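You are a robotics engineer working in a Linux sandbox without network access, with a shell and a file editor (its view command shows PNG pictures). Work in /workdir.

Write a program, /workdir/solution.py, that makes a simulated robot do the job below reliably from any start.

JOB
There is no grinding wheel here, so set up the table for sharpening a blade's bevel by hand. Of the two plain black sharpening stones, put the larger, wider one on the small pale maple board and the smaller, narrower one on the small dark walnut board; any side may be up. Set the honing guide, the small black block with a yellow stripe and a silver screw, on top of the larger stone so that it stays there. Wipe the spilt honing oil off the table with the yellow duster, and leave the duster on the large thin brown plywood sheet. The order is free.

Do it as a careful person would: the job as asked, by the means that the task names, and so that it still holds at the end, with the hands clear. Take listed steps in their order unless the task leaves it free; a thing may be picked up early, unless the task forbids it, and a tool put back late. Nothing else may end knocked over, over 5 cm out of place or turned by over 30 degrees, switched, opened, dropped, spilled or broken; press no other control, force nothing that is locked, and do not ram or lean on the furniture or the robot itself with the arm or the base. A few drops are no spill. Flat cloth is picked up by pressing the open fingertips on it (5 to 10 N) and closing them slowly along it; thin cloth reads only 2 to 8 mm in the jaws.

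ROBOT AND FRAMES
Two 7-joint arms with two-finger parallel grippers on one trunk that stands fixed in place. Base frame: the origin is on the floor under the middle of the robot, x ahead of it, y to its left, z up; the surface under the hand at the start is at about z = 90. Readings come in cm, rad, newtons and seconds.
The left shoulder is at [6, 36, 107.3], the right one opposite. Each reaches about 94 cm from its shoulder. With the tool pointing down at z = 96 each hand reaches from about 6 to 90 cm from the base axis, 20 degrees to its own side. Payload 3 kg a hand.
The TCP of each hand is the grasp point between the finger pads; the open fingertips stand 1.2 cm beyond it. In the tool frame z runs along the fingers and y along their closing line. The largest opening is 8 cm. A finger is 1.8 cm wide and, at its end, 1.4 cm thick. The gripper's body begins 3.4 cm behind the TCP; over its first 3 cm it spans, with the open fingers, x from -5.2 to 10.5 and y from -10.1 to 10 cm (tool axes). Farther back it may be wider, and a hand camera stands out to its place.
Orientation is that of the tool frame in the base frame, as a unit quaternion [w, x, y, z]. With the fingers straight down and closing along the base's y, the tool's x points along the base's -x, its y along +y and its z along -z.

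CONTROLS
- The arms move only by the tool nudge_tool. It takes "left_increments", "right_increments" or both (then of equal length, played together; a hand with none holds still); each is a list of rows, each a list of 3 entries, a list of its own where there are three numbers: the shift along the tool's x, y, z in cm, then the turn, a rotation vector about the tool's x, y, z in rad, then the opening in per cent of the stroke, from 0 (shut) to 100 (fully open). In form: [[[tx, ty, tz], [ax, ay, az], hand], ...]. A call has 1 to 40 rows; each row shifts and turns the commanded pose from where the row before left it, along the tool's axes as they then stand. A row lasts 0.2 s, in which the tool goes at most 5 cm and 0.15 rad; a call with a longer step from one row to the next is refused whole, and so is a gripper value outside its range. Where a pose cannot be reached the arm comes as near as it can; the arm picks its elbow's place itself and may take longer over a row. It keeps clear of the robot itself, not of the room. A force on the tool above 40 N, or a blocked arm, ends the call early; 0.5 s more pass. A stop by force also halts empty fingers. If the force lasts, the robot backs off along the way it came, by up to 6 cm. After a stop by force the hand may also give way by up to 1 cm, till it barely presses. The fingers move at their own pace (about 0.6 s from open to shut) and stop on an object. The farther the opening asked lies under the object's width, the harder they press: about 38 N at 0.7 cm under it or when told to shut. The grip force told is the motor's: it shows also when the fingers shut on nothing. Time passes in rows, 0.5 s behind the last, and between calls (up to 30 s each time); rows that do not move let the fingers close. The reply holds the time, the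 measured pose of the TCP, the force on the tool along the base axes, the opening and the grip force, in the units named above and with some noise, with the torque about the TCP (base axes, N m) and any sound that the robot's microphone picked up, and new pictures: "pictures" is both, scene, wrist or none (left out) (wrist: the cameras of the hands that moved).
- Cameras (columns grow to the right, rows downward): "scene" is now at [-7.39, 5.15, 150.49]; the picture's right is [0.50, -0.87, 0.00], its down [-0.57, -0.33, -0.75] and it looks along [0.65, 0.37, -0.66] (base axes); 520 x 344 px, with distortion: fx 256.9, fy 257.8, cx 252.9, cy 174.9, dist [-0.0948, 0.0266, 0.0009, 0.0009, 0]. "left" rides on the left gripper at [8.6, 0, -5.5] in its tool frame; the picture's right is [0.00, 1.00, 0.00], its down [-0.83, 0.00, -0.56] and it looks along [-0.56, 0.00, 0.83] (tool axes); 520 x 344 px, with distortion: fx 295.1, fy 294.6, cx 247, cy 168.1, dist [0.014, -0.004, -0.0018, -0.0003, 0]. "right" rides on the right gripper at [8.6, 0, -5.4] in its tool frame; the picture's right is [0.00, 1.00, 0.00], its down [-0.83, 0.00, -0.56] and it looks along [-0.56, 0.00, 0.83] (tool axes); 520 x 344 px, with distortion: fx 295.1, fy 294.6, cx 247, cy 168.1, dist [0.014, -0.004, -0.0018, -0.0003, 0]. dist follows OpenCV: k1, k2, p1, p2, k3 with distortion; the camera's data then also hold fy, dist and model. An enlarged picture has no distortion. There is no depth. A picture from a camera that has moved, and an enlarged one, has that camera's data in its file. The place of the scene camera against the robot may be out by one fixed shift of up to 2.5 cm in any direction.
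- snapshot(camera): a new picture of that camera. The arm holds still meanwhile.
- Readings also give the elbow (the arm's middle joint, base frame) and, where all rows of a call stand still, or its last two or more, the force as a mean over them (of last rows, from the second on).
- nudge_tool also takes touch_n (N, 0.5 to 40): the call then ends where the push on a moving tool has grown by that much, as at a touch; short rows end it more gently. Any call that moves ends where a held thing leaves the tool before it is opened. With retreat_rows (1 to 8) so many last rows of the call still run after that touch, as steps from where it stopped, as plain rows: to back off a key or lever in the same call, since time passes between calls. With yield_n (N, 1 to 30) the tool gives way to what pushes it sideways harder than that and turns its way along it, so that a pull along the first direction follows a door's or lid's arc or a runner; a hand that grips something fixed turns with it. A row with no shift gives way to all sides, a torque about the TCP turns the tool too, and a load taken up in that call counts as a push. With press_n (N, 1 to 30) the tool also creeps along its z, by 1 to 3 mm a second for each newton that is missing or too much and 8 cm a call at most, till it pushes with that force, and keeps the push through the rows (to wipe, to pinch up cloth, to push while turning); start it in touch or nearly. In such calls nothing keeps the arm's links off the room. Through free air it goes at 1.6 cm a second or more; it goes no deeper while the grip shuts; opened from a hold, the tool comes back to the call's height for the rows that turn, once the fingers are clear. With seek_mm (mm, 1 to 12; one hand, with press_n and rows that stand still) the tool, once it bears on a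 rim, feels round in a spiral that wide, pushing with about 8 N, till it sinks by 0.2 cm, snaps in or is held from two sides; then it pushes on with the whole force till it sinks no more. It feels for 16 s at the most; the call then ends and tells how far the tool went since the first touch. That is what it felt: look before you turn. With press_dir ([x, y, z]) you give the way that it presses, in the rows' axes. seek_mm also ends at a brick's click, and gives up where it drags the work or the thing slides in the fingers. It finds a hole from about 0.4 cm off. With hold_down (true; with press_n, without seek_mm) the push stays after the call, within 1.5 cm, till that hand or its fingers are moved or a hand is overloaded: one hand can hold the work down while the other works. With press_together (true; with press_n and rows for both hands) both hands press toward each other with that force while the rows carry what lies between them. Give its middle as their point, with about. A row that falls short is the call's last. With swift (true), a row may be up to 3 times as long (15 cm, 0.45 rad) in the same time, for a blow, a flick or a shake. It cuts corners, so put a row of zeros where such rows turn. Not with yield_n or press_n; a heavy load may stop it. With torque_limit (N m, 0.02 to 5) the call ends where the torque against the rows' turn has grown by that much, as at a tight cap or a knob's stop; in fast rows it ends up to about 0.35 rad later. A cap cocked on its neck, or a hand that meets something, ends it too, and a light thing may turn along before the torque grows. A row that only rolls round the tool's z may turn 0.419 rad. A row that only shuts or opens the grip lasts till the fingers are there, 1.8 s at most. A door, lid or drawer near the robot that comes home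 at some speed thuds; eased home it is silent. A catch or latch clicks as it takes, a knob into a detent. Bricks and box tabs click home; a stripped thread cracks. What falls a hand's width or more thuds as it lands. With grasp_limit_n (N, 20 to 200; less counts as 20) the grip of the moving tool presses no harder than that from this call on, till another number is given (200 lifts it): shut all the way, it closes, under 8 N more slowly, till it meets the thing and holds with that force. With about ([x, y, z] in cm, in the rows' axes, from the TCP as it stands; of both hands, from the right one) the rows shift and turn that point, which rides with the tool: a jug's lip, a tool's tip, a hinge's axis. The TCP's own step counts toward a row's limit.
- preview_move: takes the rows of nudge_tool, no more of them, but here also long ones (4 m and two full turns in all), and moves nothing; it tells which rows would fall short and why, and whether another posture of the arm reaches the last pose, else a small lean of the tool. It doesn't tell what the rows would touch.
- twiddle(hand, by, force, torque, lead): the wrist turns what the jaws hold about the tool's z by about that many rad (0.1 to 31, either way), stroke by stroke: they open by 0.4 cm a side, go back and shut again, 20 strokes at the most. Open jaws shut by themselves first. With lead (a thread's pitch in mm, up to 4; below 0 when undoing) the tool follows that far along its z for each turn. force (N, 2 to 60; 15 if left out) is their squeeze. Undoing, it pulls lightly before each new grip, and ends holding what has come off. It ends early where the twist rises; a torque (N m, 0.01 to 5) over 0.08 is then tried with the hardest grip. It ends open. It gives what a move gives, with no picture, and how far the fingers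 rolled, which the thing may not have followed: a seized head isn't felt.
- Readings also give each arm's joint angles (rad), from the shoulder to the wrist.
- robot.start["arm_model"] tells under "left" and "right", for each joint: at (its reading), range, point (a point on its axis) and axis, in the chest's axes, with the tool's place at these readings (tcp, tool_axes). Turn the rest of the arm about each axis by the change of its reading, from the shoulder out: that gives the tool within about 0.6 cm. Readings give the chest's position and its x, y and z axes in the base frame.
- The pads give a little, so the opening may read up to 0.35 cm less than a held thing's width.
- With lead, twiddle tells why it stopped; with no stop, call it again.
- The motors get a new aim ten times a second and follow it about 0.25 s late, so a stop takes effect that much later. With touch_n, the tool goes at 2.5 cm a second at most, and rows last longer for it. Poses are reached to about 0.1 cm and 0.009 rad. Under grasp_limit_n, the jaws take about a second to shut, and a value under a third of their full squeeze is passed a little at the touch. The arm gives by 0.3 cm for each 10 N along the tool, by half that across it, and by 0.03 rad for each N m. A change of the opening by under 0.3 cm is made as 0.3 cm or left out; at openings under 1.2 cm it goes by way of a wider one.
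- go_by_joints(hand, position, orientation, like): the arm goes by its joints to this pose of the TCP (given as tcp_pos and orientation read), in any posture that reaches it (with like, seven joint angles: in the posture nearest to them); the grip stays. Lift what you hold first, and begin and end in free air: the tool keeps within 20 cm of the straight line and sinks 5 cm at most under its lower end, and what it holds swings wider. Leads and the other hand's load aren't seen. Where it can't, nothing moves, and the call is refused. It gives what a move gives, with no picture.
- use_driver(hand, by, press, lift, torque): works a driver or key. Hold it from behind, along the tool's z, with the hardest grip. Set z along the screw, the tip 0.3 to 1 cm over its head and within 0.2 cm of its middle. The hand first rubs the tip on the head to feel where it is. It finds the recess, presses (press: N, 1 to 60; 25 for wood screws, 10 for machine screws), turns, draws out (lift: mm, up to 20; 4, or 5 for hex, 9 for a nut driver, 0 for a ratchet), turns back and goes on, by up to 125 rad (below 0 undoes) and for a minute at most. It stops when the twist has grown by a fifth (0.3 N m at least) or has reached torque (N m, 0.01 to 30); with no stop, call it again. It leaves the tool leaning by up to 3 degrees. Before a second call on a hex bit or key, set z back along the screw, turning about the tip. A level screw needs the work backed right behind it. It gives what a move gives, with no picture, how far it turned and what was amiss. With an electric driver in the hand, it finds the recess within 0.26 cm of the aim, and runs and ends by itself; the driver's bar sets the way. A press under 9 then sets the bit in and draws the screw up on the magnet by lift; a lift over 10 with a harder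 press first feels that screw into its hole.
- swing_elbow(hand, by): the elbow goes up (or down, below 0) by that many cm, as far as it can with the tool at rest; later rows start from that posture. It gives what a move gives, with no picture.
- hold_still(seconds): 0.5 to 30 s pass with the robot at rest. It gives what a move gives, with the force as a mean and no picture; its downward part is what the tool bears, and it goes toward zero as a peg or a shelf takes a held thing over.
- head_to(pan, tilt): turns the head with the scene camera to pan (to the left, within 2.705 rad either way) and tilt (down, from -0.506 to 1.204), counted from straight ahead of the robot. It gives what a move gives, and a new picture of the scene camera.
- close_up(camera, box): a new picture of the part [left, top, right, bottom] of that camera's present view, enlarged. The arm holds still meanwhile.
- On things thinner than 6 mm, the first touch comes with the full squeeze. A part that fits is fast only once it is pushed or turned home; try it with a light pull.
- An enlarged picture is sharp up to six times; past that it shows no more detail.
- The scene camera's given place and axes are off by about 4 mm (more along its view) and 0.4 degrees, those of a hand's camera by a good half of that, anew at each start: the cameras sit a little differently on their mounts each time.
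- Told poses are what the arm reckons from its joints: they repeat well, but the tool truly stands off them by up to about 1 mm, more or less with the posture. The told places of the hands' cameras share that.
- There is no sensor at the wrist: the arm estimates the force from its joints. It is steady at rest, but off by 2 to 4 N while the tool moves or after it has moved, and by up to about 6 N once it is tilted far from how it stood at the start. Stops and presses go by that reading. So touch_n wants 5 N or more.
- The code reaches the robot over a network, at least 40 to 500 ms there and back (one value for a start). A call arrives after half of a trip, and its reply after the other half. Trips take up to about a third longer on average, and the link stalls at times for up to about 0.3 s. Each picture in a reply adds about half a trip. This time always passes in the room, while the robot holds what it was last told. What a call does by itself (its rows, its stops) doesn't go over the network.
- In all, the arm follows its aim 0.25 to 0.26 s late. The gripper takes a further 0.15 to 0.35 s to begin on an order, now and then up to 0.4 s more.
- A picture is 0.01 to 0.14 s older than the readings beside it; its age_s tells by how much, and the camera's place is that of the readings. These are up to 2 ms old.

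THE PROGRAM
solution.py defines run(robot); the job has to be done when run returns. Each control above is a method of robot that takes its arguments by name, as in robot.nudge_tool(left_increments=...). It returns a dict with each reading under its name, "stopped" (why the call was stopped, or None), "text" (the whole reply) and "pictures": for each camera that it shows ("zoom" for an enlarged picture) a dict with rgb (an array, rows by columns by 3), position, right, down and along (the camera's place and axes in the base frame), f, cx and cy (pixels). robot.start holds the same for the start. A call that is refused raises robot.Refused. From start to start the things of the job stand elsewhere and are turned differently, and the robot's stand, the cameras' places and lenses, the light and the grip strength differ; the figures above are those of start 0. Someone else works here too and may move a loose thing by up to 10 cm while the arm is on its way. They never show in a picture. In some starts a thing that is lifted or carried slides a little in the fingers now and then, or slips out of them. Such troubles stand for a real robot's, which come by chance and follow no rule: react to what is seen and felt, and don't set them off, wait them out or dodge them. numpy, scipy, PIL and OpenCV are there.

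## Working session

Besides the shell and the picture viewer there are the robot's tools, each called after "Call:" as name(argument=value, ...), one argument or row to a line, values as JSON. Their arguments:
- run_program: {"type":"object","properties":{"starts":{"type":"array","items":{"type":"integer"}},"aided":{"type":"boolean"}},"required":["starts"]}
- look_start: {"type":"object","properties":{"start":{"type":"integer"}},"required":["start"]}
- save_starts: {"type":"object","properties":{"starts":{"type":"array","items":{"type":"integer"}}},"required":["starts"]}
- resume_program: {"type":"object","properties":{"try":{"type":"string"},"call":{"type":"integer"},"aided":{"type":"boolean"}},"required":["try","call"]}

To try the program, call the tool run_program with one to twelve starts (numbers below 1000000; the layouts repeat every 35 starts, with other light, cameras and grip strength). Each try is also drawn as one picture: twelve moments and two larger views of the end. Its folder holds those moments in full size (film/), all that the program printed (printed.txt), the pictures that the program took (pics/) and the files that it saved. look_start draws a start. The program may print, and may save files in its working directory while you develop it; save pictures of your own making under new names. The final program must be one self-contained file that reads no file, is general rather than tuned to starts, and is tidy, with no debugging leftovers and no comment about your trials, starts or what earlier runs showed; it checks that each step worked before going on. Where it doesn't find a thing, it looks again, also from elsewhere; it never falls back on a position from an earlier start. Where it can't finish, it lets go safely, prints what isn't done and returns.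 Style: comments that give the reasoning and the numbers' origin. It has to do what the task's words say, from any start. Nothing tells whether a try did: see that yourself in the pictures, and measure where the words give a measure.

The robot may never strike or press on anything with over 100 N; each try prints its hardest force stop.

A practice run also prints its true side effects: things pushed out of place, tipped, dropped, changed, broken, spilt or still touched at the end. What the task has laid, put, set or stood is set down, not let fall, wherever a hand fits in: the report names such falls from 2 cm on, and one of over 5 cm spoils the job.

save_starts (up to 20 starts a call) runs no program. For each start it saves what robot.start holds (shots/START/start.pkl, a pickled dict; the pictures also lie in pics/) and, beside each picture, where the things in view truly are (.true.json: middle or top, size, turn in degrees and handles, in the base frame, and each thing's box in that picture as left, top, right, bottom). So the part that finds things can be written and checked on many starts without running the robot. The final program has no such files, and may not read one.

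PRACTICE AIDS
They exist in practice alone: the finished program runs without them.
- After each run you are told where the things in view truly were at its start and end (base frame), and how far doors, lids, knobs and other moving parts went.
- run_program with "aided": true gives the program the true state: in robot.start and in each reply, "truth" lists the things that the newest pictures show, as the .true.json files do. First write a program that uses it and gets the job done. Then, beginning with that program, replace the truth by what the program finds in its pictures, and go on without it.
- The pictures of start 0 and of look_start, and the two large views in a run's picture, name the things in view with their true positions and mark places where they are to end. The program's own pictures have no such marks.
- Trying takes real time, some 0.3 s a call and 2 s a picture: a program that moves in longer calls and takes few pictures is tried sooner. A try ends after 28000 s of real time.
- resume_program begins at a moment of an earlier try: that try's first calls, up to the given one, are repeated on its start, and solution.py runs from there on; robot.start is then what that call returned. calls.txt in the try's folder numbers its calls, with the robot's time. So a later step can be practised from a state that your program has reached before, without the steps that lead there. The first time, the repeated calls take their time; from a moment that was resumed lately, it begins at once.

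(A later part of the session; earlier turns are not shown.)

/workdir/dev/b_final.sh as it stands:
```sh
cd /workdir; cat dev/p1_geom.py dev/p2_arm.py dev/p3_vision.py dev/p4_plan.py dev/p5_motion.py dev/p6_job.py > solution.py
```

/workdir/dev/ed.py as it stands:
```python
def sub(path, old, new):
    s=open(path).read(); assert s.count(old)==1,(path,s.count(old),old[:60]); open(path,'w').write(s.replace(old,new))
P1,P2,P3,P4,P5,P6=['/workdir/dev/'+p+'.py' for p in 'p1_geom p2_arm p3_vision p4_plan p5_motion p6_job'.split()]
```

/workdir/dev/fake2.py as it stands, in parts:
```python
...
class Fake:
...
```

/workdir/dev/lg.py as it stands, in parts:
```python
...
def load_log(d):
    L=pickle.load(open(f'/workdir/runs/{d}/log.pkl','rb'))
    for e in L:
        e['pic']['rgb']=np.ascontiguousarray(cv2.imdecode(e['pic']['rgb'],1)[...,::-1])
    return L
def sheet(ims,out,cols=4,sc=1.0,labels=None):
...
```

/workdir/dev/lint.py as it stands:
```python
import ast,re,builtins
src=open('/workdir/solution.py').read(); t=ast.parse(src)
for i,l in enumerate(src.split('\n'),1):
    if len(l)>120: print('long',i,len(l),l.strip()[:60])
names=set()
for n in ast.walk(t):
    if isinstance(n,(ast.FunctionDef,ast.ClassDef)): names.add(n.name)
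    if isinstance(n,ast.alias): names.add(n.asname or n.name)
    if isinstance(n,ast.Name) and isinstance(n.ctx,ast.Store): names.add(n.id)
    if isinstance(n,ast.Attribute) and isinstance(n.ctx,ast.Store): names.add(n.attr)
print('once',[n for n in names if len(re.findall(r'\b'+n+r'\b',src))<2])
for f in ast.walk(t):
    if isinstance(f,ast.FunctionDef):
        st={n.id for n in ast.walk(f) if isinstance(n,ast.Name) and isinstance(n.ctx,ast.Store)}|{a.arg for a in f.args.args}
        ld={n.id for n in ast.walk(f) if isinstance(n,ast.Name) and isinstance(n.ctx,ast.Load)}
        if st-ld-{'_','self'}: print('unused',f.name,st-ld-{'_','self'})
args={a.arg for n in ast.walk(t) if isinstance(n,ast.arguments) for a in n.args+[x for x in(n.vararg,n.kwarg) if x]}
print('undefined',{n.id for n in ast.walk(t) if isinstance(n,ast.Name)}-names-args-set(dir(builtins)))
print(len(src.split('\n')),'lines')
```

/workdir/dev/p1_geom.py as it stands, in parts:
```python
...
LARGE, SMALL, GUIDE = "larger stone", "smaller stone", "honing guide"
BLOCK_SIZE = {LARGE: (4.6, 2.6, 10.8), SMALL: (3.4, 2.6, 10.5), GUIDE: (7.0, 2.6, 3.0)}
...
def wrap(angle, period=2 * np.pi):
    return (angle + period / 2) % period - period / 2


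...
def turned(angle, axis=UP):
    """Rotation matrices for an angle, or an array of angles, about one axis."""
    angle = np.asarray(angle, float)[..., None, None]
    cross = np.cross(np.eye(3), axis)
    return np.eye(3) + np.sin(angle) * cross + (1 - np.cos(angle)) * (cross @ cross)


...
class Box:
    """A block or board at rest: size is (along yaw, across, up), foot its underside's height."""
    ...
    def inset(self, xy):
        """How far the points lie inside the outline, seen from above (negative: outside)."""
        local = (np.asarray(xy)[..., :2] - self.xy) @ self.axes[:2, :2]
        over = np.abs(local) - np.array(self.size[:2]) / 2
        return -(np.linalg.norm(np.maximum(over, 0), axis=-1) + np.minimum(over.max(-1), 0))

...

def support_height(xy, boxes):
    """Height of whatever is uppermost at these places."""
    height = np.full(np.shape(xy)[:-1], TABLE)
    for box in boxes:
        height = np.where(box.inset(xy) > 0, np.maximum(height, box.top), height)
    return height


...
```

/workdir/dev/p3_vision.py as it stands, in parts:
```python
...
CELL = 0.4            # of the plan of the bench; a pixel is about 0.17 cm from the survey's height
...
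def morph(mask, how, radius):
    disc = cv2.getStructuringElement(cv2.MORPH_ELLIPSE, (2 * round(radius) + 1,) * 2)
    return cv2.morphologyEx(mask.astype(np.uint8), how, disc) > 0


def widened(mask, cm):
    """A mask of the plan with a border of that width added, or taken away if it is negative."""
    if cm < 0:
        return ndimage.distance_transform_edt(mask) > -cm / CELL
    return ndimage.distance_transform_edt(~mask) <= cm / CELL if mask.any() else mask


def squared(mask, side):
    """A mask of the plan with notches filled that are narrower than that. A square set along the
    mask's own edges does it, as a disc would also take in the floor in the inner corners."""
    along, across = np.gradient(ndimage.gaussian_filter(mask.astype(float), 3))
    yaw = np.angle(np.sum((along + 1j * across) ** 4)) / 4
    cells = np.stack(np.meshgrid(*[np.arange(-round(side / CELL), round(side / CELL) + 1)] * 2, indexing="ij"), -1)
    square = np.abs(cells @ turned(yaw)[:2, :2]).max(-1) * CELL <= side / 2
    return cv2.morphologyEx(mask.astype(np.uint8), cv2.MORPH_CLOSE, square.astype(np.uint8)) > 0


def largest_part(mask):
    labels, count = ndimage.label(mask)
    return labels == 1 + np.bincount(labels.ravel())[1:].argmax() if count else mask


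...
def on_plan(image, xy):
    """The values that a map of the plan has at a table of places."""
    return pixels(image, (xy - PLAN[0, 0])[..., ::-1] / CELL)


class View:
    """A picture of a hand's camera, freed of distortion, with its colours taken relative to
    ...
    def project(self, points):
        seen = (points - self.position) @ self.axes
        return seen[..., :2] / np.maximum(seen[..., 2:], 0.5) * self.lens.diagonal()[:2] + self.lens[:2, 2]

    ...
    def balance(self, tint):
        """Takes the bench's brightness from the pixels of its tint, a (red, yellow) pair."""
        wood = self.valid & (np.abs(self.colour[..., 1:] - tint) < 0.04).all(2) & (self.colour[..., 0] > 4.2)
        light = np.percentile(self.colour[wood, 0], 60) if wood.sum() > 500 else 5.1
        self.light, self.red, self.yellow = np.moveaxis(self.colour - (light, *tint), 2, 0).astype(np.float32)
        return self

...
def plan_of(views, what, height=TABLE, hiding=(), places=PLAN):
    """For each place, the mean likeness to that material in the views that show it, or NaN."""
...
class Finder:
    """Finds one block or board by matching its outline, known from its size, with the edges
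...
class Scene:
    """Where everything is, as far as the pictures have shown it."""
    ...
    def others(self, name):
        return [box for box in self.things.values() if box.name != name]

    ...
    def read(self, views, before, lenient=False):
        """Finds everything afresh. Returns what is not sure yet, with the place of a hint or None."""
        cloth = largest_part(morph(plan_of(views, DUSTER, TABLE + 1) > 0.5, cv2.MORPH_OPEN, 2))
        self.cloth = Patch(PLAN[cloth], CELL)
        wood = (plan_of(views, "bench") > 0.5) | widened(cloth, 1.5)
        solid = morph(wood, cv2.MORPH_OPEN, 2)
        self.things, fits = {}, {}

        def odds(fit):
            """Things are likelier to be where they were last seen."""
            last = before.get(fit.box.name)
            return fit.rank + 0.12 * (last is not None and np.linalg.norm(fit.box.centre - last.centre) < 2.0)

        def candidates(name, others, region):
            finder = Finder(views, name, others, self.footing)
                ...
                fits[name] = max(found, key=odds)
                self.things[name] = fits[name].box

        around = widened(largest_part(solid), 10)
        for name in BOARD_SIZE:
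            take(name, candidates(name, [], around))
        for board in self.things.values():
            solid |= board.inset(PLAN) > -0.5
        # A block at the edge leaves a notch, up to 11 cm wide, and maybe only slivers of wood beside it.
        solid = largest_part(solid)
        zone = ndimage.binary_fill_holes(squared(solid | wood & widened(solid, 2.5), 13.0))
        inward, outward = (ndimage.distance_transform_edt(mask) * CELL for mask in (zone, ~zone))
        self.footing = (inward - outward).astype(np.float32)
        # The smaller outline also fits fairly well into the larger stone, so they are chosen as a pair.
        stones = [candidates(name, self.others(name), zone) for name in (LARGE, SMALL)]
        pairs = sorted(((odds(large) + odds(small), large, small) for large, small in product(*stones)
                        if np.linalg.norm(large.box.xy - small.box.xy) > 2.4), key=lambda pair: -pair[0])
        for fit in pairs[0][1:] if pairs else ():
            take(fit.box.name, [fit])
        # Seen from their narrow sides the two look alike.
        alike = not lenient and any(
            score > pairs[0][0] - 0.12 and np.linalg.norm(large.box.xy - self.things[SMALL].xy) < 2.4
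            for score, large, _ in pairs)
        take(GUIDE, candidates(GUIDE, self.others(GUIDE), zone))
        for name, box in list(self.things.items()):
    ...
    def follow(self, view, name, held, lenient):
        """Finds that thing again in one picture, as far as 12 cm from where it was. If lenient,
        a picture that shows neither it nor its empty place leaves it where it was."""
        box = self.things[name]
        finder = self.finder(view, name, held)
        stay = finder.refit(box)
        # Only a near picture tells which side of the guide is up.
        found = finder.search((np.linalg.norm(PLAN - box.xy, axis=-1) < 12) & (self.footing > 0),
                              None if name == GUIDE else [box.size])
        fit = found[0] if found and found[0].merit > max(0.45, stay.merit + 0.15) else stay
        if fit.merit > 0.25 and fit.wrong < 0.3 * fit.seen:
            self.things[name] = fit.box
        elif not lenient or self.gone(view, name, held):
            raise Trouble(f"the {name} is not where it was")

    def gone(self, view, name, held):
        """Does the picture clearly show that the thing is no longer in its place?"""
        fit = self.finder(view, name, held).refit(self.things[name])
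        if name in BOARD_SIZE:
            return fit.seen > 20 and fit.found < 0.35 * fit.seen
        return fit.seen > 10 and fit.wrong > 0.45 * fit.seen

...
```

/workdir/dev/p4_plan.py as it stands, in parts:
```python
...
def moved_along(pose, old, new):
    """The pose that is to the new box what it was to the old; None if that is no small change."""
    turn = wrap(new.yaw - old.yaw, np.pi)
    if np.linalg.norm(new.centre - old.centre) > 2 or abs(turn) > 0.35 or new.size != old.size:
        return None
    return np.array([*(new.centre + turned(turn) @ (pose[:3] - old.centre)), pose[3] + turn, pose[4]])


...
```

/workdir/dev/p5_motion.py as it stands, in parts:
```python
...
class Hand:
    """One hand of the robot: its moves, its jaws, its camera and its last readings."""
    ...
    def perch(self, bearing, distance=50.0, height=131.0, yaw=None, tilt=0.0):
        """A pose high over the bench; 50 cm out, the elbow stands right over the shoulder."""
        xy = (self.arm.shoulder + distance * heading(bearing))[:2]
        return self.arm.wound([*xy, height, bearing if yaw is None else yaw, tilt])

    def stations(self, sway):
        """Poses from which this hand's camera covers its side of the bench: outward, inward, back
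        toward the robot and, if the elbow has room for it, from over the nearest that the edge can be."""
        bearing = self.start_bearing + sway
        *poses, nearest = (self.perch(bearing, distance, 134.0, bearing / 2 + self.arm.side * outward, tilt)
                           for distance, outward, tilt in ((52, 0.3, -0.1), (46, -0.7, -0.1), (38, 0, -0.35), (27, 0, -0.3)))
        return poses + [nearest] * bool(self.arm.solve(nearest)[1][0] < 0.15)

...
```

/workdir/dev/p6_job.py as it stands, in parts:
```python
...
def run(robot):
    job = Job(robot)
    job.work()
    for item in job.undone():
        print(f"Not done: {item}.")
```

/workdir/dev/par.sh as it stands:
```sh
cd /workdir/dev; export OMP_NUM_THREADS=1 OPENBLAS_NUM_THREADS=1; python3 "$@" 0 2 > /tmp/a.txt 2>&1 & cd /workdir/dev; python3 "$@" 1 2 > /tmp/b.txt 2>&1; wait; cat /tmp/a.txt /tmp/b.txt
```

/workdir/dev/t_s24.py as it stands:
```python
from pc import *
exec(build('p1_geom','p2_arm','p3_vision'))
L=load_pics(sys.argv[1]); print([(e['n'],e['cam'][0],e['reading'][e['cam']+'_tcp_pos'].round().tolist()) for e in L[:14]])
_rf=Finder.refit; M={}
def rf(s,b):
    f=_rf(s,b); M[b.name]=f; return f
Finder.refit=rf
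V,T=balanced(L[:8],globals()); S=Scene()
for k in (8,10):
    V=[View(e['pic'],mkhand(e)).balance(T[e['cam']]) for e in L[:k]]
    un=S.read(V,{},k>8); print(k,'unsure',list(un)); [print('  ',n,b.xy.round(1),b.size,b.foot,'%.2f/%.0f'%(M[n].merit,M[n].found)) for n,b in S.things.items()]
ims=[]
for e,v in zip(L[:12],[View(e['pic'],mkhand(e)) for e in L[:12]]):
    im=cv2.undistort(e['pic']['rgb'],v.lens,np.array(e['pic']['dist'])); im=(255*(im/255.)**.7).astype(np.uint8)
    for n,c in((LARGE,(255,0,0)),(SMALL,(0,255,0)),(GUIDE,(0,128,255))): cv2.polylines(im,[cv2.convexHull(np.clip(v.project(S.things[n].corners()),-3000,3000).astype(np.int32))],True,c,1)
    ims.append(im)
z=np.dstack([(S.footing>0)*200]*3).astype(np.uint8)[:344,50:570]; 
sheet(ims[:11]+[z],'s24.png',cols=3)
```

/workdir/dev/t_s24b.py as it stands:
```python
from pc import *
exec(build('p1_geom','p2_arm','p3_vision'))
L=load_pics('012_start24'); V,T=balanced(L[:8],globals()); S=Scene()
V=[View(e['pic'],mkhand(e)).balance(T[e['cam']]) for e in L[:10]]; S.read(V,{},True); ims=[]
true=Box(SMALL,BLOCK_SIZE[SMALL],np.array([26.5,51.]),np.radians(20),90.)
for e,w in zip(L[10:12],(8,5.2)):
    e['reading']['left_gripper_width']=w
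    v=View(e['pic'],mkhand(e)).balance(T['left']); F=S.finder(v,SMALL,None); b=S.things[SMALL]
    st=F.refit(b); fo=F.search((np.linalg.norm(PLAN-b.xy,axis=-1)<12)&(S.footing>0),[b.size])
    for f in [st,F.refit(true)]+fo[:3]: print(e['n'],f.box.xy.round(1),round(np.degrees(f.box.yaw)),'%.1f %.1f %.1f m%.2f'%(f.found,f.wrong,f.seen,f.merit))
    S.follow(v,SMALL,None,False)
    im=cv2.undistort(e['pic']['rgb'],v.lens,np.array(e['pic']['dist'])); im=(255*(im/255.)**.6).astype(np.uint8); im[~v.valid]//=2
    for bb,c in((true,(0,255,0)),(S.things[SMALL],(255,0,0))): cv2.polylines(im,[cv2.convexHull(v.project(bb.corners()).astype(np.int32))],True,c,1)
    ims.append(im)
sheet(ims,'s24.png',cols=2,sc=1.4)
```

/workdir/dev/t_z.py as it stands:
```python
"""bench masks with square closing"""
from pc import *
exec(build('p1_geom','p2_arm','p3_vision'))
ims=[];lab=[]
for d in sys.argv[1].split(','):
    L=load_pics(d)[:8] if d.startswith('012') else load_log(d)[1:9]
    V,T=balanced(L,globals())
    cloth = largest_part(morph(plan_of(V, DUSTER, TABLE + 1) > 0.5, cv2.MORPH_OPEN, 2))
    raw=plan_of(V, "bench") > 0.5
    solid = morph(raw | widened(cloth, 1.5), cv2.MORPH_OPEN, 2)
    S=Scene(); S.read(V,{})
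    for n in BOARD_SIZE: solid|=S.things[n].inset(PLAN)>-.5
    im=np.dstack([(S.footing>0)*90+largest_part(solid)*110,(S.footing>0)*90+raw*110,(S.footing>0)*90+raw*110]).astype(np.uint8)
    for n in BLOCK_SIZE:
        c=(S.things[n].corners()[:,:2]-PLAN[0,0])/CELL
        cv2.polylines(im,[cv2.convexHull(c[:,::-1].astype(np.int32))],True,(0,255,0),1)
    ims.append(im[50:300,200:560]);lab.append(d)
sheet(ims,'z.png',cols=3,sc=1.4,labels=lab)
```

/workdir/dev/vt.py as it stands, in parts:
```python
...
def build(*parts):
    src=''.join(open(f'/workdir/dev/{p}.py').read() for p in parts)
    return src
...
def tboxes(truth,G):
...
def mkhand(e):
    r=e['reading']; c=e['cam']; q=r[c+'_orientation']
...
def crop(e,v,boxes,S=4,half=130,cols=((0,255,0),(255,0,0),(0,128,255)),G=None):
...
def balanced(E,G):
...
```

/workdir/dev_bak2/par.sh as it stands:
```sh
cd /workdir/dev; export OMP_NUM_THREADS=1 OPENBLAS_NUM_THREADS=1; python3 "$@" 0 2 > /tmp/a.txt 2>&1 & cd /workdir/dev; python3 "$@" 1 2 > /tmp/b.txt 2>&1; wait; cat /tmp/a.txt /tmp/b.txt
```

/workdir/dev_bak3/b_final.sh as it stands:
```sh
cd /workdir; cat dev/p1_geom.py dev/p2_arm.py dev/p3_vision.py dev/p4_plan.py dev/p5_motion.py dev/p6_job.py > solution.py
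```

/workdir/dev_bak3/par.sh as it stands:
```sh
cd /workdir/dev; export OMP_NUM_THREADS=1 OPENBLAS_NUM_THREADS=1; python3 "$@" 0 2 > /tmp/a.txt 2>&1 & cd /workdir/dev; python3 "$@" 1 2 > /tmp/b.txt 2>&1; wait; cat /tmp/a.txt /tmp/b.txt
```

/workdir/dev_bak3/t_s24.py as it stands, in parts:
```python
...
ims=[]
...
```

View /workdir/view/s25.png

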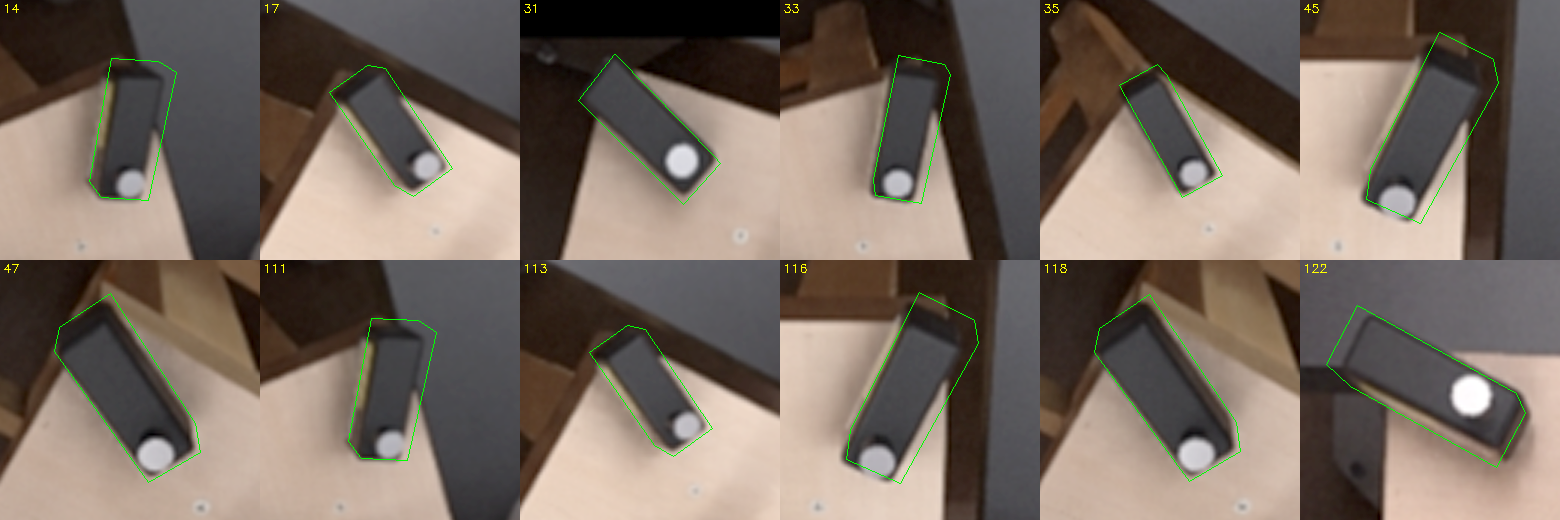

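```bash
cd /workdir/dev; cat > /tmp/e2.py <<'E'
exec(open('/workdir/dev/ed.py').read())
s=open(P3).read()
a=s.index('def squared(mask, side):'); b=s.index('def largest_part')
s=s[:a]+'''def squared(mask, cm):
    """A mask of the plan with its notches and missing corners made good: cells are added that have
    some of it within that distance along both of the directions in which its edges mostly run."""
    along, across = np.gradient(ndimage.gaussian_filter(mask.astype(float), 3))
    yaw = np.angle(np.sum((along + 1j * across) ** 4)) / 4
    ticks = np.arange(-round(cm / CELL), round(cm / CELL) + 1)
    cells = np.abs(np.stack(np.meshgrid(ticks, ticks, indexing="ij"), -1) @ turned(yaw)[:2, :2])
    lines = [(cells[..., k] < 0.6) & (cells[..., 1 - k] <= ticks[-1]) for k in (0, 1)]
    return np.all([cv2.dilate(mask.astype(np.uint8), line.astype(np.uint8)) for line in lines], axis=0)


'''+s[b:]
open(P3,'w').write(s)
sub(P3,'''        # A block at the edge leaves a notch, up to 11 cm wide, and maybe only slivers of wood beside it.
        solid = largest_part(solid)
        zone = ndimage.binary_fill_holes(squared(solid | wood & widened(solid, 2.5), 13.0))
''','''        # A block, up to 11 cm long, leaves a notch in the bench's edge or hides its corner.
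        solid = largest_part(solid)
        zone = ndimage.binary_fill_holes(widened(widened(solid | squared(solid & wood, 6.5), 1.5), -1.5))
''')
E
python3 /tmp/e2.py; python3 t_z.py 012_start24,012_start25,012_start20,012_start22,007_start2,010_start12; python3 t_s24b.py | sed -n '1p;6p'; python3 t_s24.py 012_start25 | tail -14
```

```text
26 [26.6 51. ] 24 8.2 0.0 8.2 m0.58
28 [26.5 51.1] 13 7.4 0.0 7.4 m0.55
8 unsure []
   maple board [48.5 40.4] (15.0, 10.0, 1.8) 90.0 0.98/302
   walnut board [50.5 60.7] (14.0, 9.0, 1.2) 90.0 0.92/205
   plywood sheet [47.  17.6] (28.0, 23.0, 0.6) 90.0 0.86/568
   larger stone [31.3 19.8] (4.6, 2.6, 10.8) 90.0 0.94/121
   smaller stone [33.6 49.4] (3.4, 2.6, 10.5) 90.0 0.92/69
   honing guide [21.9 11.2] (7.0, 2.6, 3.0) 90.0 0.66/24
10 unsure []
   maple board [48.5 40.4] (15.0, 10.0, 1.8) 90.0 0.98/302
   walnut board [50.5 60.7] (14.0, 9.0, 1.2) 90.0 0.92/212
   plywood sheet [47.  17.6] (28.0, 23.0, 0.6) 90.0 0.86/568
   larger stone [31.3 19.8] (4.6, 2.6, 10.8) 90.0 0.94/121
   smaller stone [33.6 49.4] (3.4, 2.6, 10.5) 90.0 0.92/69
   honing guide [21.9 11.2] (7.0, 2.6, 3.0) 90.0 0.66/24
```

View /workdir/view/z.png

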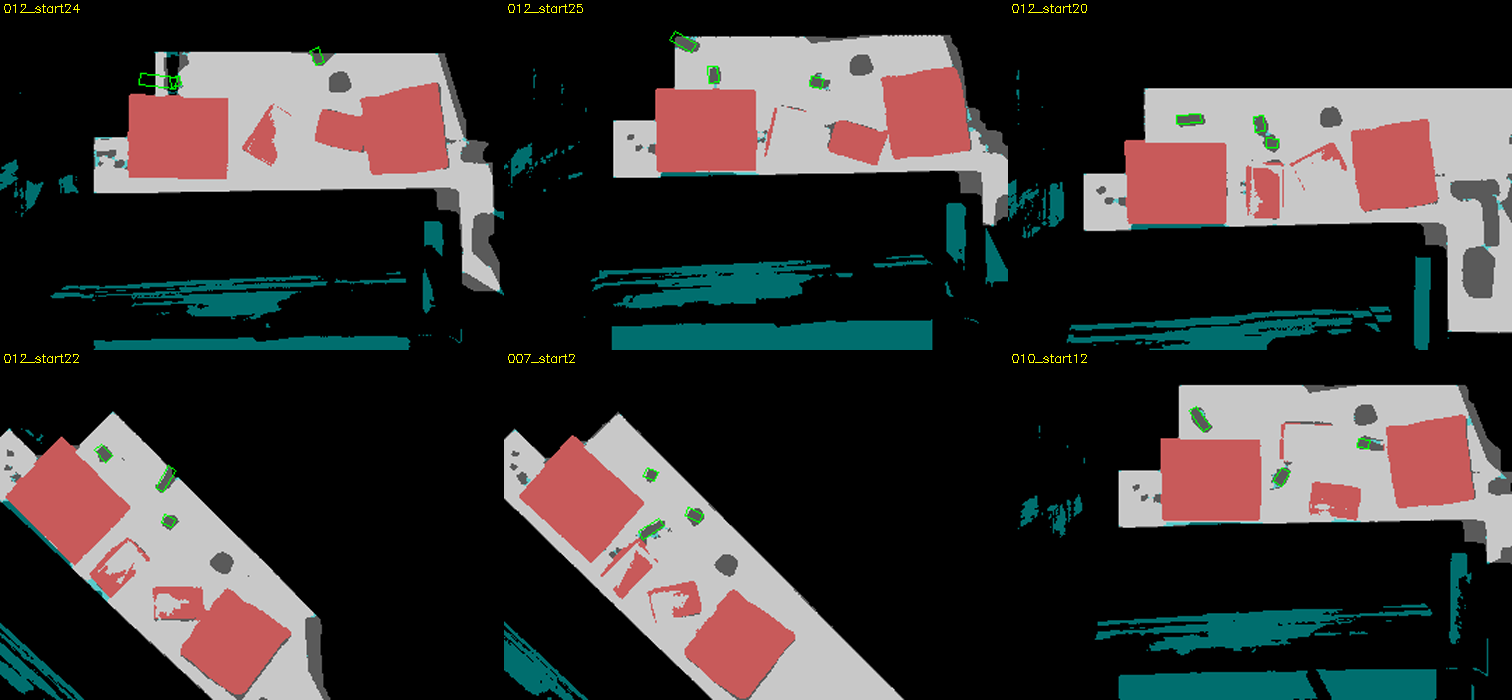

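```bash
cd /workdir/dev; cat > /tmp/e3.py <<'E'
exec(open('/workdir/dev/ed.py').read())
s=open(P3).read()
a=s.index('def squared(mask, cm):'); b=s.index('def largest_part')
s=s[:a]+'''def bench_outline(wood, solid):
    """The bench top as a mask of the plan, from its bare wood and from that with the boards on it.

    A block, up to 11 cm long, may hide a corner or leave a notch in the edge. Corners are made good by
    adding what has wood near it along both of the bench's directions, and notches by closing with a square.
    """
    along, across = np.gradient(ndimage.gaussian_filter(wood.astype(float), 3))
    yaw = np.angle(np.sum((along + 1j * across) ** 4)) / 4
    half = round(6.5 / CELL)
    ticks = np.arange(-2 * half, 2 * half + 1)
    cells = np.abs(np.stack(np.meshgrid(ticks, ticks, indexing="ij"), -1) @ turned(yaw)[:2, :2])
    first, second, square = ((cells <= size).all(-1).astype(np.uint8) for size in ((half, 0.6), (0.6, half), half))
    wood = wood.astype(np.uint8)
    cornered = solid | cv2.dilate(wood, first) & cv2.dilate(wood, second)
    return ndimage.binary_fill_holes(cv2.morphologyEx(cornered, cv2.MORPH_CLOSE, square))


'''+s[b:]
open(P3,'w').write(s)
sub(P3,'''        # A block, up to 11 cm long, leaves a notch in the bench's edge or hides its corner.
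        solid = largest_part(solid)
        zone = ndimage.binary_fill_holes(widened(widened(solid | squared(solid & wood, 6.5), 1.5), -1.5))
''','''        solid = largest_part(solid)
        zone = bench_outline(solid & wood, solid)
''')
E
python3 /tmp/e3.py; python3 t_z.py 012_start24,012_start25,012_start20,012_start22,007_start2,010_start12; python3 t_s24b.py | sed -n '1p;6p'; python3 t_s24.py 012_start25 | tail -7;python3 t_s24.py 012_start24 | tail -14; time sh par.sh t_v6.py '007_*,010_*'
```

```text
26 [26.6 50.9] 23 8.3 0.0 8.3 m0.58
28 [25.9 50.6] 25 7.8 0.7 9.0 m0.47
10 unsure []
   maple board [48.5 40.4] (15.0, 10.0, 1.8) 90.0 0.98/302
   walnut board [50.5 60.7] (14.0, 9.0, 1.2) 90.0 0.92/212
   plywood sheet [47.  17.6] (28.0, 23.0, 0.6) 90.0 0.86/568
   larger stone [31.3 19.8] (4.6, 2.6, 10.8) 90.0 0.94/121
   smaller stone [33.6 49.4] (3.4, 2.6, 10.5) 90.0 0.92/69
   honing guide [21.9 11.2] (7.0, 2.6, 3.0) 90.0 0.66/24
8 unsure ['smaller stone', 'honing guide']
   maple board [48.4 37.6] (15.0, 10.0, 1.8) 90.0 0.98/296
   walnut board [47.  56.7] (14.0, 9.0, 1.2) 90.0 0.85/138
   plywood sheet [49.  10.9] (28.0, 23.0, 0.6) 90.0 0.87/517
   larger stone [33.5  8.8] (4.6, 2.6, 10.8) 90.0 0.93/84
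   smaller stone [27.5  8.1] (2.6, 10.5, 3.4) 90.0 0.50/49
   honing guide [26.6 50.9] (2.6, 3.0, 7.0) 90.0 0.60/9
10 unsure []
   maple board [48.3 37.4] (15.0, 10.0, 1.8) 90.0 0.98/375
   walnut board [47.3 57.7] (14.0, 9.0, 1.2) 90.0 0.88/147
   plywood sheet [49.  10.7] (28.0, 23.0, 0.6) 90.0 0.86/611
   larger stone [33.5  8.7] (4.6, 2.6, 10.8) 90.0 0.94/125
   smaller stone [26.4 51. ] (3.4, 2.6, 10.5) 90.0 0.80/24
   honing guide [27.3  9.8] (7.0, 2.6, 3.0) 90.0 0.80/83
007 11 . . .
007 16 . . .
007 19 .
007 3 . #37 |ho 0.59/23 e0.6 m0.28 UN
007 5 . . #37 |la 0.90/55 e0.3 m0.09 r[92  6]
007 7 . #40 |ho 0.76/26 e0.9 m0.72
010 1 . . . .
010 11 . . .
010 13 . . . .
010 15 . #37 |ho 0.63/18 e0.2 m0.24 UN
010 19 . . . .
010 6 . . .
007 12 . .
007 17 . . .
007 2 . #46 |ho 0.69/17 e1.0 m0.28 UN
007 4 . #21 |ho 0.76/34 e0.1 m0.03 r[40  3]
007 54 #8 |ho 0.54/105 e0.1 m0.14 r[ 34 -23] #60 |ho 0.72/23 e0.8 m0.59 UN #104 |ho 0.71/24 e0.8 m0.24 UN #115 |la 0.91/68 e0.1 m0.13 r[ 29 -47] UN |sm 0.89/51 e0.4 m0.32 UN
007 8 . .
010 10 . . #37 |ho 0.59/22 e0.9 m0.54 UN
010 12 . . #37 |ho 0.77/23 e0.1 m0.49 UN
010 14 . . #41 |la 0.92/71 e0.5 m0.44 UN |sm 0.83/32 e0.2 m0.27 UN |ho 0.70/21 e2.1 m0.58 UN
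010 16 . .
010 4 . #21 |ho 0.76/34 e0.2 m0.15 r[42  1] . #47 |ho 0.77/33 e0.2 m0.15 r[42  1] #73 |ho 0.74/30 e0.3 m0.07 r[42  1]
010 9 . .
real	4m28.138s
user	8m24.573s
sys	0m10.060s
```

```bash
cd /workdir/dev; python3 t_s24b.py | sed -n '6,10p'; cat > t_riv.py <<'E'
"""show the rival of a thing in one survey"""
from vt import *
exec(build('p1_geom','p2_arm','p3_vision'))
_se=Finder.search; C={}
def se(s,*a):
    r=_se(s,*a); C[s.name]=r; return r
Finder.search=se; ims=[]; lab=[]
for spec in sys.argv[1:]:
    d,i,n,x,y=spec.split(':'); i=int(i); n={'ho':GUIDE,'la':LARGE,'sm':SMALL}[n]
    L=load_log(d); V0,T=balanced(L[1:9],globals()); g=L[i-5:i+1]+(L[1:3] if i<9 else []); S=Scene()
    V=[View(e['pic'],mkhand(e)).balance(T[e['cam']]) for e in g]; S.read(V,{})
    f=min(C[n],key=lambda f:(np.linalg.norm(f.box.xy-(float(x),float(y)))>1.5,-f.rank)); print(spec,f.box.size,f.box.foot,'%.1f %.1f %.1f'%(f.found,f.wrong,f.seen),on_plan(S.footing,f.box.xy[None,None]))
    k=0
    for e,v in zip(g,V):
        uv=v.project(f.box.centre)
        if 5<uv[0]<515 and 5<uv[1]<340 and k<4: ims.append(crop(e,v,[f.box],S=2.5,half=95)); lab.append(spec[:16]); k+=1
    while k<4: ims.append(np.zeros((190,190,3))); lab.append(''); k+=1
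sheet(ims,'riv.png',cols=8,labels=lab)
E
python3 t_riv.py 007_start4:21:ho:40:3 010_start4:73:ho:42:1 007_start54:8:ho:34:-23 007_start54:115:la:29:-47
```

```text
28 [25.9 50.6] 25 7.8 0.7 9.0 m0.47
28 [26.5 51.1] 14 7.3 0.0 7.3 m0.55
28 [26.5 51.1] 14 7.4 0.0 7.4 m0.55
28 [26.5 51. ] 14 7.2 0.0 7.2 m0.55
28 [26.5 51. ] 26 6.9 0.0 6.9 m0.54
007_start4:21:ho:40:3 (3.0, 7.0, 2.6) 90.0 36.3 3.0 41.0 [[0.85]]
010_start4:73:ho:42:1 (3.0, 7.0, 2.6) 90.0 41.9 7.2 53.2 [[1.3000001]]
007_start54:8:ho:34:-23 (3.0, 7.0, 2.6) 100.8 10.9 0.3 11.4 [[1.4373841]]
007_start54:115:la:29:-47 (4.6, 2.6, 10.8) 90.0 25.6 4.2 32.8 [[0.97587657]]
```

View /workdir/view/riv.png

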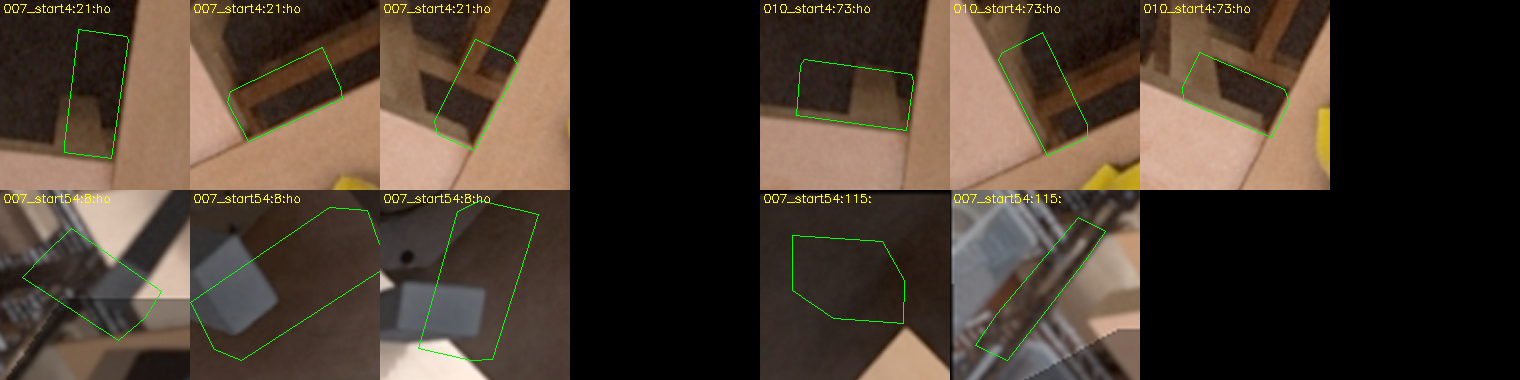

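```bash
cd /workdir/dev; cat > /tmp/e4.py <<'E'
exec(open('/workdir/dev/ed.py').read())
sub(P3,'''        wood = (plan_of(views, "bench") > 0.5) | widened(cloth, 1.5)
        solid = morph(wood, cv2.MORPH_OPEN, 2)
''','''        wood = plan_of(views, "bench") > 0.5
        solid = morph(wood | widened(cloth, 1.5), cv2.MORPH_OPEN, 2)
''')
sub(P3,'''        zone = bench_outline(solid & wood, solid)
''','''        zone = bench_outline(morph(solid & wood, cv2.MORPH_OPEN, 2), solid)
''')
sub(P3,'''        fit = found[0] if found and found[0].merit > max(0.45, stay.merit + 0.15) else stay
        if fit.merit''','''        fit = max([stay, *(fit for fit in found if moved_little(box, fit.box, 1.2, 0.25))], key=lambda fit: fit.rank)
        if found and found[0].merit > max(0.45, fit.merit + 0.15):
            fit = found[0]
        if fit.merit''')
sub(P1,'''def support_height(xy, boxes):''','''def moved_little(old, new, shift, turn):
    """Is the new box the old one, with the same side up, within that shift and turn?"""
    return (new.size == old.size and np.linalg.norm(new.centre - old.centre) < shift
            and abs(wrap(new.yaw - old.yaw, np.pi)) < turn)


def support_height(xy, boxes):''')
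sub(P4,'''    turn = wrap(new.yaw - old.yaw, np.pi)
    if np.linalg.norm(new.centre - old.centre) > 2 or abs(turn) > 0.35 or new.size != old.size:
        return None
''','''    if not moved_little(old, new, 2.0, 0.35):
        return None
    turn = wrap(new.yaw - old.yaw, np.pi)
''')
E
python3 /tmp/e4.py; python3 t_s24b.py | sed -n '1p;6p'; python3 t_s24.py 012_start25 | tail -1; time sh par.sh t_v6.py '007_start4,007_start54,010_start4,011_*'
```

```text
26 [26.6 50.9] 23 8.3 0.0 8.3 m0.58
28 [25.9 50.6] 25 7.8 0.7 9.0 m0.47
   honing guide [21.9 11.2] (7.0, 2.6, 3.0) 90.0 0.66/24
007 4 . .
010 4 . . . . .
011 72 . .
011 74 . . .
011 77 . .
011 82 . . #37 |la 0.54/19 e0.4 m0.27 UN |ho 0.52/7 e9.3 m-0.22 r[34 43] UN
011 86 . . .
011 89 . . #67 |la 0.84/59 e0.6 m0.15 r[87 -3] UN |sm 0.93/86 e0.4 m0.36 UN
007 54 #8 |ho 0.54/105 e0.1 m0.14 r[ 34 -23] #60 |ho 0.70/23 e0.8 m0.54 UN . #115 |la 0.91/68 e0.1 m0.29 UN |sm 0.90/52 e0.2 m0.32 UN
011 70 . . #37 |ho 0.65/16 e0.6 m0.48 UN
011 73 . #37 |la 0.92/82 e0.1 m0.11 r[89  9] |ho 0.64/22 e0.2 m0.28 UN
011 75 . . #37 |la 0.91/78 e0.3 m0.05 r[92  6]
011 78 . .
011 83 . . .
011 88 . .
real	2m55.710s
user	5m12.789s
sys	0m7.807s
```

```bash
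cd /workdir/dev
cat > t_nl.py <<'E'
"""all near looks of logged runs: error of follow() and false 'gone' against the truth"""
from vt import *
import importlib
src=sys.argv[2] if len(sys.argv)>4 else 'dev'
exec(''.join(open(f'/workdir/{src}/{p}.py').read() for p in('p1_geom','p2_arm','p3_vision')))
sets=sorted(os.path.basename(d) for pat in sys.argv[1].split(',') for d in glob.glob('/workdir/runs/'+pat))[int(sys.argv[-2])::int(sys.argv[-1])]
E=[]
for d in sets:
    L=load_log(d); V0,T=balanced(L[1:9],globals()); S=Scene(); S.read(V0,{}); out=''
    for e in L:
        if not e['tag'].startswith(('look_at<aim','look_at<pick_up','look_at<stayed')): continue
        B=tboxes(e['truth'],globals()); hp=np.array(e['reading'][e['cam']+'_tcp_pos']); th={n:Box(n,*x) for n,x in e['extra']['things'].items()}
        n=min(BLOCK_SIZE,key=lambda n:np.linalg.norm(th[n].xy-hp[:2])-.5*(n==GUIDE and th[n].foot>99))
        if n not in B: continue
        v=View(e['pic'],mkhand(e)).balance(T[e['cam']]); S.things=dict(th); k='stay' if 'stayed' in e['tag'] else 'aim'
        try: S.follow(v,n,None,k=='stay')
        except Trouble: out+=f" |{e['n']} {k} {n[:2]} TROUBLE"; continue
        er=np.linalg.norm(S.things[n].xy-B[n].xy); dy=abs(wrap(S.things[n].yaw-B[n].yaw,np.pi))
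        if k=='aim': E.append((er,dy))
        if er>(.7 if k=='aim' else 1.): out+=f" |{e['n']} {k} {n[:2]} e{er:.1f}"
        for o in S.others(n):
            if S.gone(v,o.name,None) and (o.name not in B or np.linalg.norm(B[o.name].xy-o.xy)<1.5): out+=f" |{e['n']} falsegone {o.name[:2]}"
    print(d,out,flush=True)
E=np.array(E); print(len(E),np.percentile(E,[50,90,99],axis=0).round(2).tolist())
E
time sh par.sh t_nl.py '011_*'
```

```text
011_start70 
011_start73 
011_start75 
011_start78 
011_start83 
011_start88 
36 [[0.19, 0.01], [0.28, 0.04], [0.35, 0.07]]
011_start72 
011_start74  |109 aim ho e1.2
011_start77  |90 aim ho e1.0
011_start82 
011_start86 
011_start89  |174 aim ho e0.8 |176 aim ho e0.8
44 [[0.23, 0.01], [0.62, 0.17], [1.13, 1.56]]
real	1m11.061s
user	2m15.011s
sys	0m3.495s
```

```bash
cd /workdir/dev; python3 t_riv.py 011_start75:37:la:92:6 011_start73:37:la:89:9 011_start89:67:la:87:-3 011_start82:37:ho:34:43; sed "s#exec(build('p1_geom','p2_arm','p3_vision'))#exec(''.join(open(f'/workdir/dev_bak3/{p}.py').read() for p in('p1_geom','p2_arm','p3_vision')))#" t_v6.py > t_v6old.py; sh par.sh t_v6old.py '011_start75,011_start73,011_start89,011_start82'
```

```text
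011_start75:37:la:92:6 (2.6, 10.8, 4.6) 91.2 53.4 14.8 71.5 [[3.127927]]
011_start73:37:la:89:9 (2.6, 10.8, 4.6) 91.2 62.9 11.7 76.4 [[8.347476]]
011_start89:67:la:87:-3 (2.6, 10.8, 4.6) 91.2 57.5 14.5 79.3 [[15.699366]]
011_start82:37:ho:34:43 (2.6, 3.0, 7.0) 91.8 5.2 0.1 5.3 [[14.1625]]
011 73 . #37 |la 0.91/68 e0.1 m0.08 r[89  9] |ho 0.38/22 e0.3 m0.14 r[83 13] UN
011 82 . . #37 |la 0.37/26 e0.3 m0.27 UN |ho 0.32/25 e42.6 m-0.25 r[34  5] UN
011 75 . . #37 |la 0.92/79 e0.3 m0.11 r[92  6]
011 89 #8 |la 0.44/50 e0.5 m0.27 UN . #67 |la 0.88/67 e0.5 m0.15 r[87 -3]
```

View /workdir/view/riv.png

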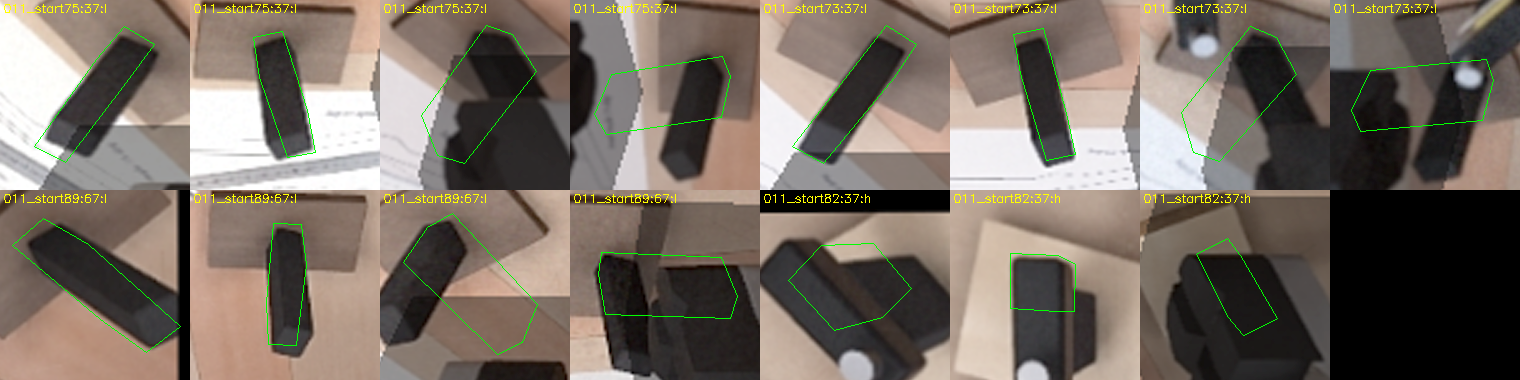

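```bash
cd /workdir/dev; cat > /tmp/e5.py <<'E'
exec(open('/workdir/dev/ed.py').read())
sub(P3,'''                        if np.linalg.norm(large.box.xy - small.box.xy) > 2.4), key=lambda pair: -pair[0])''','''                        if max(large.box.inset(small.box.xy), small.box.inset(large.box.xy)) < -1.0),
                       key=lambda pair: -pair[0])''')
E
python3 /tmp/e5.py; sh b_final.sh; cd ..; python3 dev/lint.py; cd dev; timeout 540 sh par.sh fake2.py "[0,4,12,13,19,18]+list(range(1000,1014))" | cut -c1-330
```

```text
long 1205 125 for distance, outward, tilt in ((52, 0.3, -0.1), (46, -0.7, 
once []
undefined {'trouble'}
1819 lines
0 ok t=208 cpu=17 l la home t-22 [65. 33.] | l sm home t-0 [63. 48.] | du l off 0.0 wipe lay0 t0 | l ho home t-0 [63. 33.]
12 ok t=207 cpu=28 l sm home t-12 [54. 53.] | du l off 0.0 wipe lay0 t0 | l la home t-22 [38. 45.] | l ho home t-22 [37. 45.]
19 ok t=262 cpu=23 du l off 6.0 wipe lay53 t0 | du r off 0.0  lay0 t0 | r sm home t-31 [83. -6.] | r la home t-31 [ 72. -26.] | r ho home t-0 [ 72. -25.]
1000 ok t=245 cpu=14 du l off 0.0 wipe lay0 t0 | l sm home t-31 [50. 65.] | l la home t-39 [40. 41.] | slip ho | Trouble: the right hand the held thing left the tool. | r ho home t22 [39. 40.]
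1002 ok t=255 cpu=69 l sm home t12 [80.  7.] | slip sm | Trouble: the left hand the held thing left the tool. | l sm home t-22 [80.  7.] | du l off 0.0 wipe lay0 t0 | l la home t-22 [73. -6.] | r ho home t-0 [74. -6.]
1004 ok t=213 cpu=54 l la home t-12 [70. -9.] | du l off 6.0 wipe lay0 t0 | l sm home t-31 [83. 13.] | l ho home t-12 [70. -8.]
1006 ok t=210 cpu=29 l sm home t-31 [84.  6.] | du l off 0.0 wipe lay0 t0 | l la home t-0 [66.  1.] | r ho home t-0 [67.  1.]
1008 ok t=246 cpu=16 l sm home t-0 [60. 57.] | du l off 0.0 wipe lay0 t0 | l la home t-12 [67. 43.] | slip la | Trouble: the left hand the held thing left the tool. | l la home t-22 [67. 43.] | l ho home t-0 [66. 42.]
1010 ok t=211 cpu=25 du l off 6.0 wipe lay0 t0 | l sm home t-12 [80. 13.] | r la home t-0 [72. -5.] | r ho home t-0 [72. -5.]
1012 ok t=209 cpu=46 r sm home t-31 [ 88. -16.] | du l off 6.0 wipe lay0 t-39 | r la home t-0 [ 73. -24.] | r ho home t-0 [ 73. -23.]
4 ok t=243 cpu=26 l la home t-31 [50. 43.] | du l off 0.0 wipe lay0 t0 | l sm home t-22 [50. 62.] | r ho park t-12 [36. 36.] | l ho home t-12 [49. 44.]
13 ok t=213 cpu=37 r la home t-0 [ 70. -24.] | du l off 6.0 wipe lay3 t-39 | r sm home t-22 [ 79. -11.] | r ho home t-0 [ 70. -24.]
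18 ok t=211 cpu=11 du l off 0.0 wipe lay0 t0 | l sm home t-39 [49. 60.] | l la home t-31 [59. 38.] | l ho home t-31 [58. 38.]
1001 ok t=243 cpu=74 r sm home t-31 [ 89. -15.] | du l off 6.0 wipe lay3 t-22 | l la home t22 [ 67. -16.] | slip la | Trouble: the left hand the held thing left the tool. | r la home t-0 [ 67. -16.] | r ho home t-0 [ 67. -16.]
1003 ok t=206 cpu=40 l la home t-22 [50. 42.] | l sm home t-12 [54. 62.] | du l off 0.0 wipe lay0 t0 | l ho home t-12 [50. 42.]
1005 ok t=255 cpu=32 r la home t-12 [ 73. -11.] | du l off 0.0 wipe lay0 t0 | l sm home t-31 [83.  4.] | r ho home t-0 [ 73. -10.] | slip ho | Trouble: the right hand the held thing left the tool. | r ho home t-0 [ 73. -10.]
1007 ok t=239 cpu=38 l sm park t-0 [52. 26.] | du l off 0.0 wipe lay0 t0 | l sm home t-0 [63. 53.] | l la home t-0 [67. 33.] | l ho home t-0 [67. 33.]
1009 ok t=212 cpu=46 l la home t-12 [71. -1.] | du l off 0.0 wipe lay0 t0 | l sm home t-12 [81. 14.] | r ho home t-0 [71. -2.]
1011 FAIL['ho'] t=208 cpu=101 l sm home t-39 [55. 59.] | du l off 0.0 wipe lay0 t0 | l la home t-39 [44. 43.] | Not done: the honing guide is not on the larger stone.
1013 ok t=206 cpu=18 l la home t-22 [45. 40.] | l sm home t-0 [57. 55.] | du l off 0.0 wipe lay0 t0 | r ho home t22 [44. 39.]
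```

```bash
cd /workdir/dev; cat ../runs/01[12]_*/printed.txt | sed 's/[0-9.]\+/N/g' | cut -c1-170 | sort | uniq -c | sort -rn | head; python3 - <<'E'
import sys; sys.argv=['x']
from fake2 import *
f=Fake(1011); print({n:(b.xy.round(1).tolist(),round(np.degrees(b.yaw))) for n,b in f.B.items()}, f.c)
E
python3 - <<'E'
exec(open('/workdir/dev/ed.py').read())
sub(P5,'''        bearing = self.start_bearing + sway
        *poses, nearest = (self.perch(bearing, distance, 134.0, bearing / 2 + self.arm.side * outward, tilt)
                           for distance, outward, tilt in ((52, 0.3, -0.1), (46, -0.7, -0.1), (38, 0, -0.35), (27, 0, -0.3)))
''','''        bearing, stations = self.start_bearing + sway, ((52, 0.3, -0.1), (46, -0.7, -0.1), (38, 0, -0.35), (27, 0, -0.3))
        *poses, nearest = (self.perch(bearing, distance, 134.0, bearing / 2 + self.arm.side * outward, tilt)
                           for distance, outward, tilt in stations)
''')
sub(P5,'''        bearing, stations = self.start_bearing + sway, ((52, 0.3, -0.1), (46, -0.7, -0.1), (38, 0, -0.35), (27, 0, -0.3))
''','''        stations = (52, 0.3, -0.1), (46, -0.7, -0.1), (38, 0.0, -0.35), (27, 0.0, -0.3)
        bearing = self.start_bearing + sway
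''')
E
sh b_final.sh; cd ..; python3 dev/lint.py
```

```text
      5 Trouble: the pictures do not show the dusterN
      1 Trouble: the right hand stopped in row N (right hand): the held thing left the tool; the commanded pose is now the measured oneN
      1 Trouble: the pictures do not show the honing guideN
      1 Trouble: the left hand stopped in row N (left hand): the force on the tool passed its limit at N N (the readings are from after the stop); the commanded pose is now the m
      1 Trouble: the larger stone is not where it wasN
      1 Trouble: the honing guide is not where it wasN
      1 Not done: the last look at the bench failed, so no part of the job is known to be doneN
{'plywood sheet': ([42.7, 13.7], 1), 'maple board': ([42.8, 42.9], 19), 'walnut board': ([54.0, 59.2], 177), 'larger stone': ([30.4, 40.9], 6), 'smaller stone': ([21.5, 55.2], 109), 'honing guide': ([22.1, 27.7], 116)} [42.2 80. ]
once []
undefined {'trouble'}
1820 lines
```

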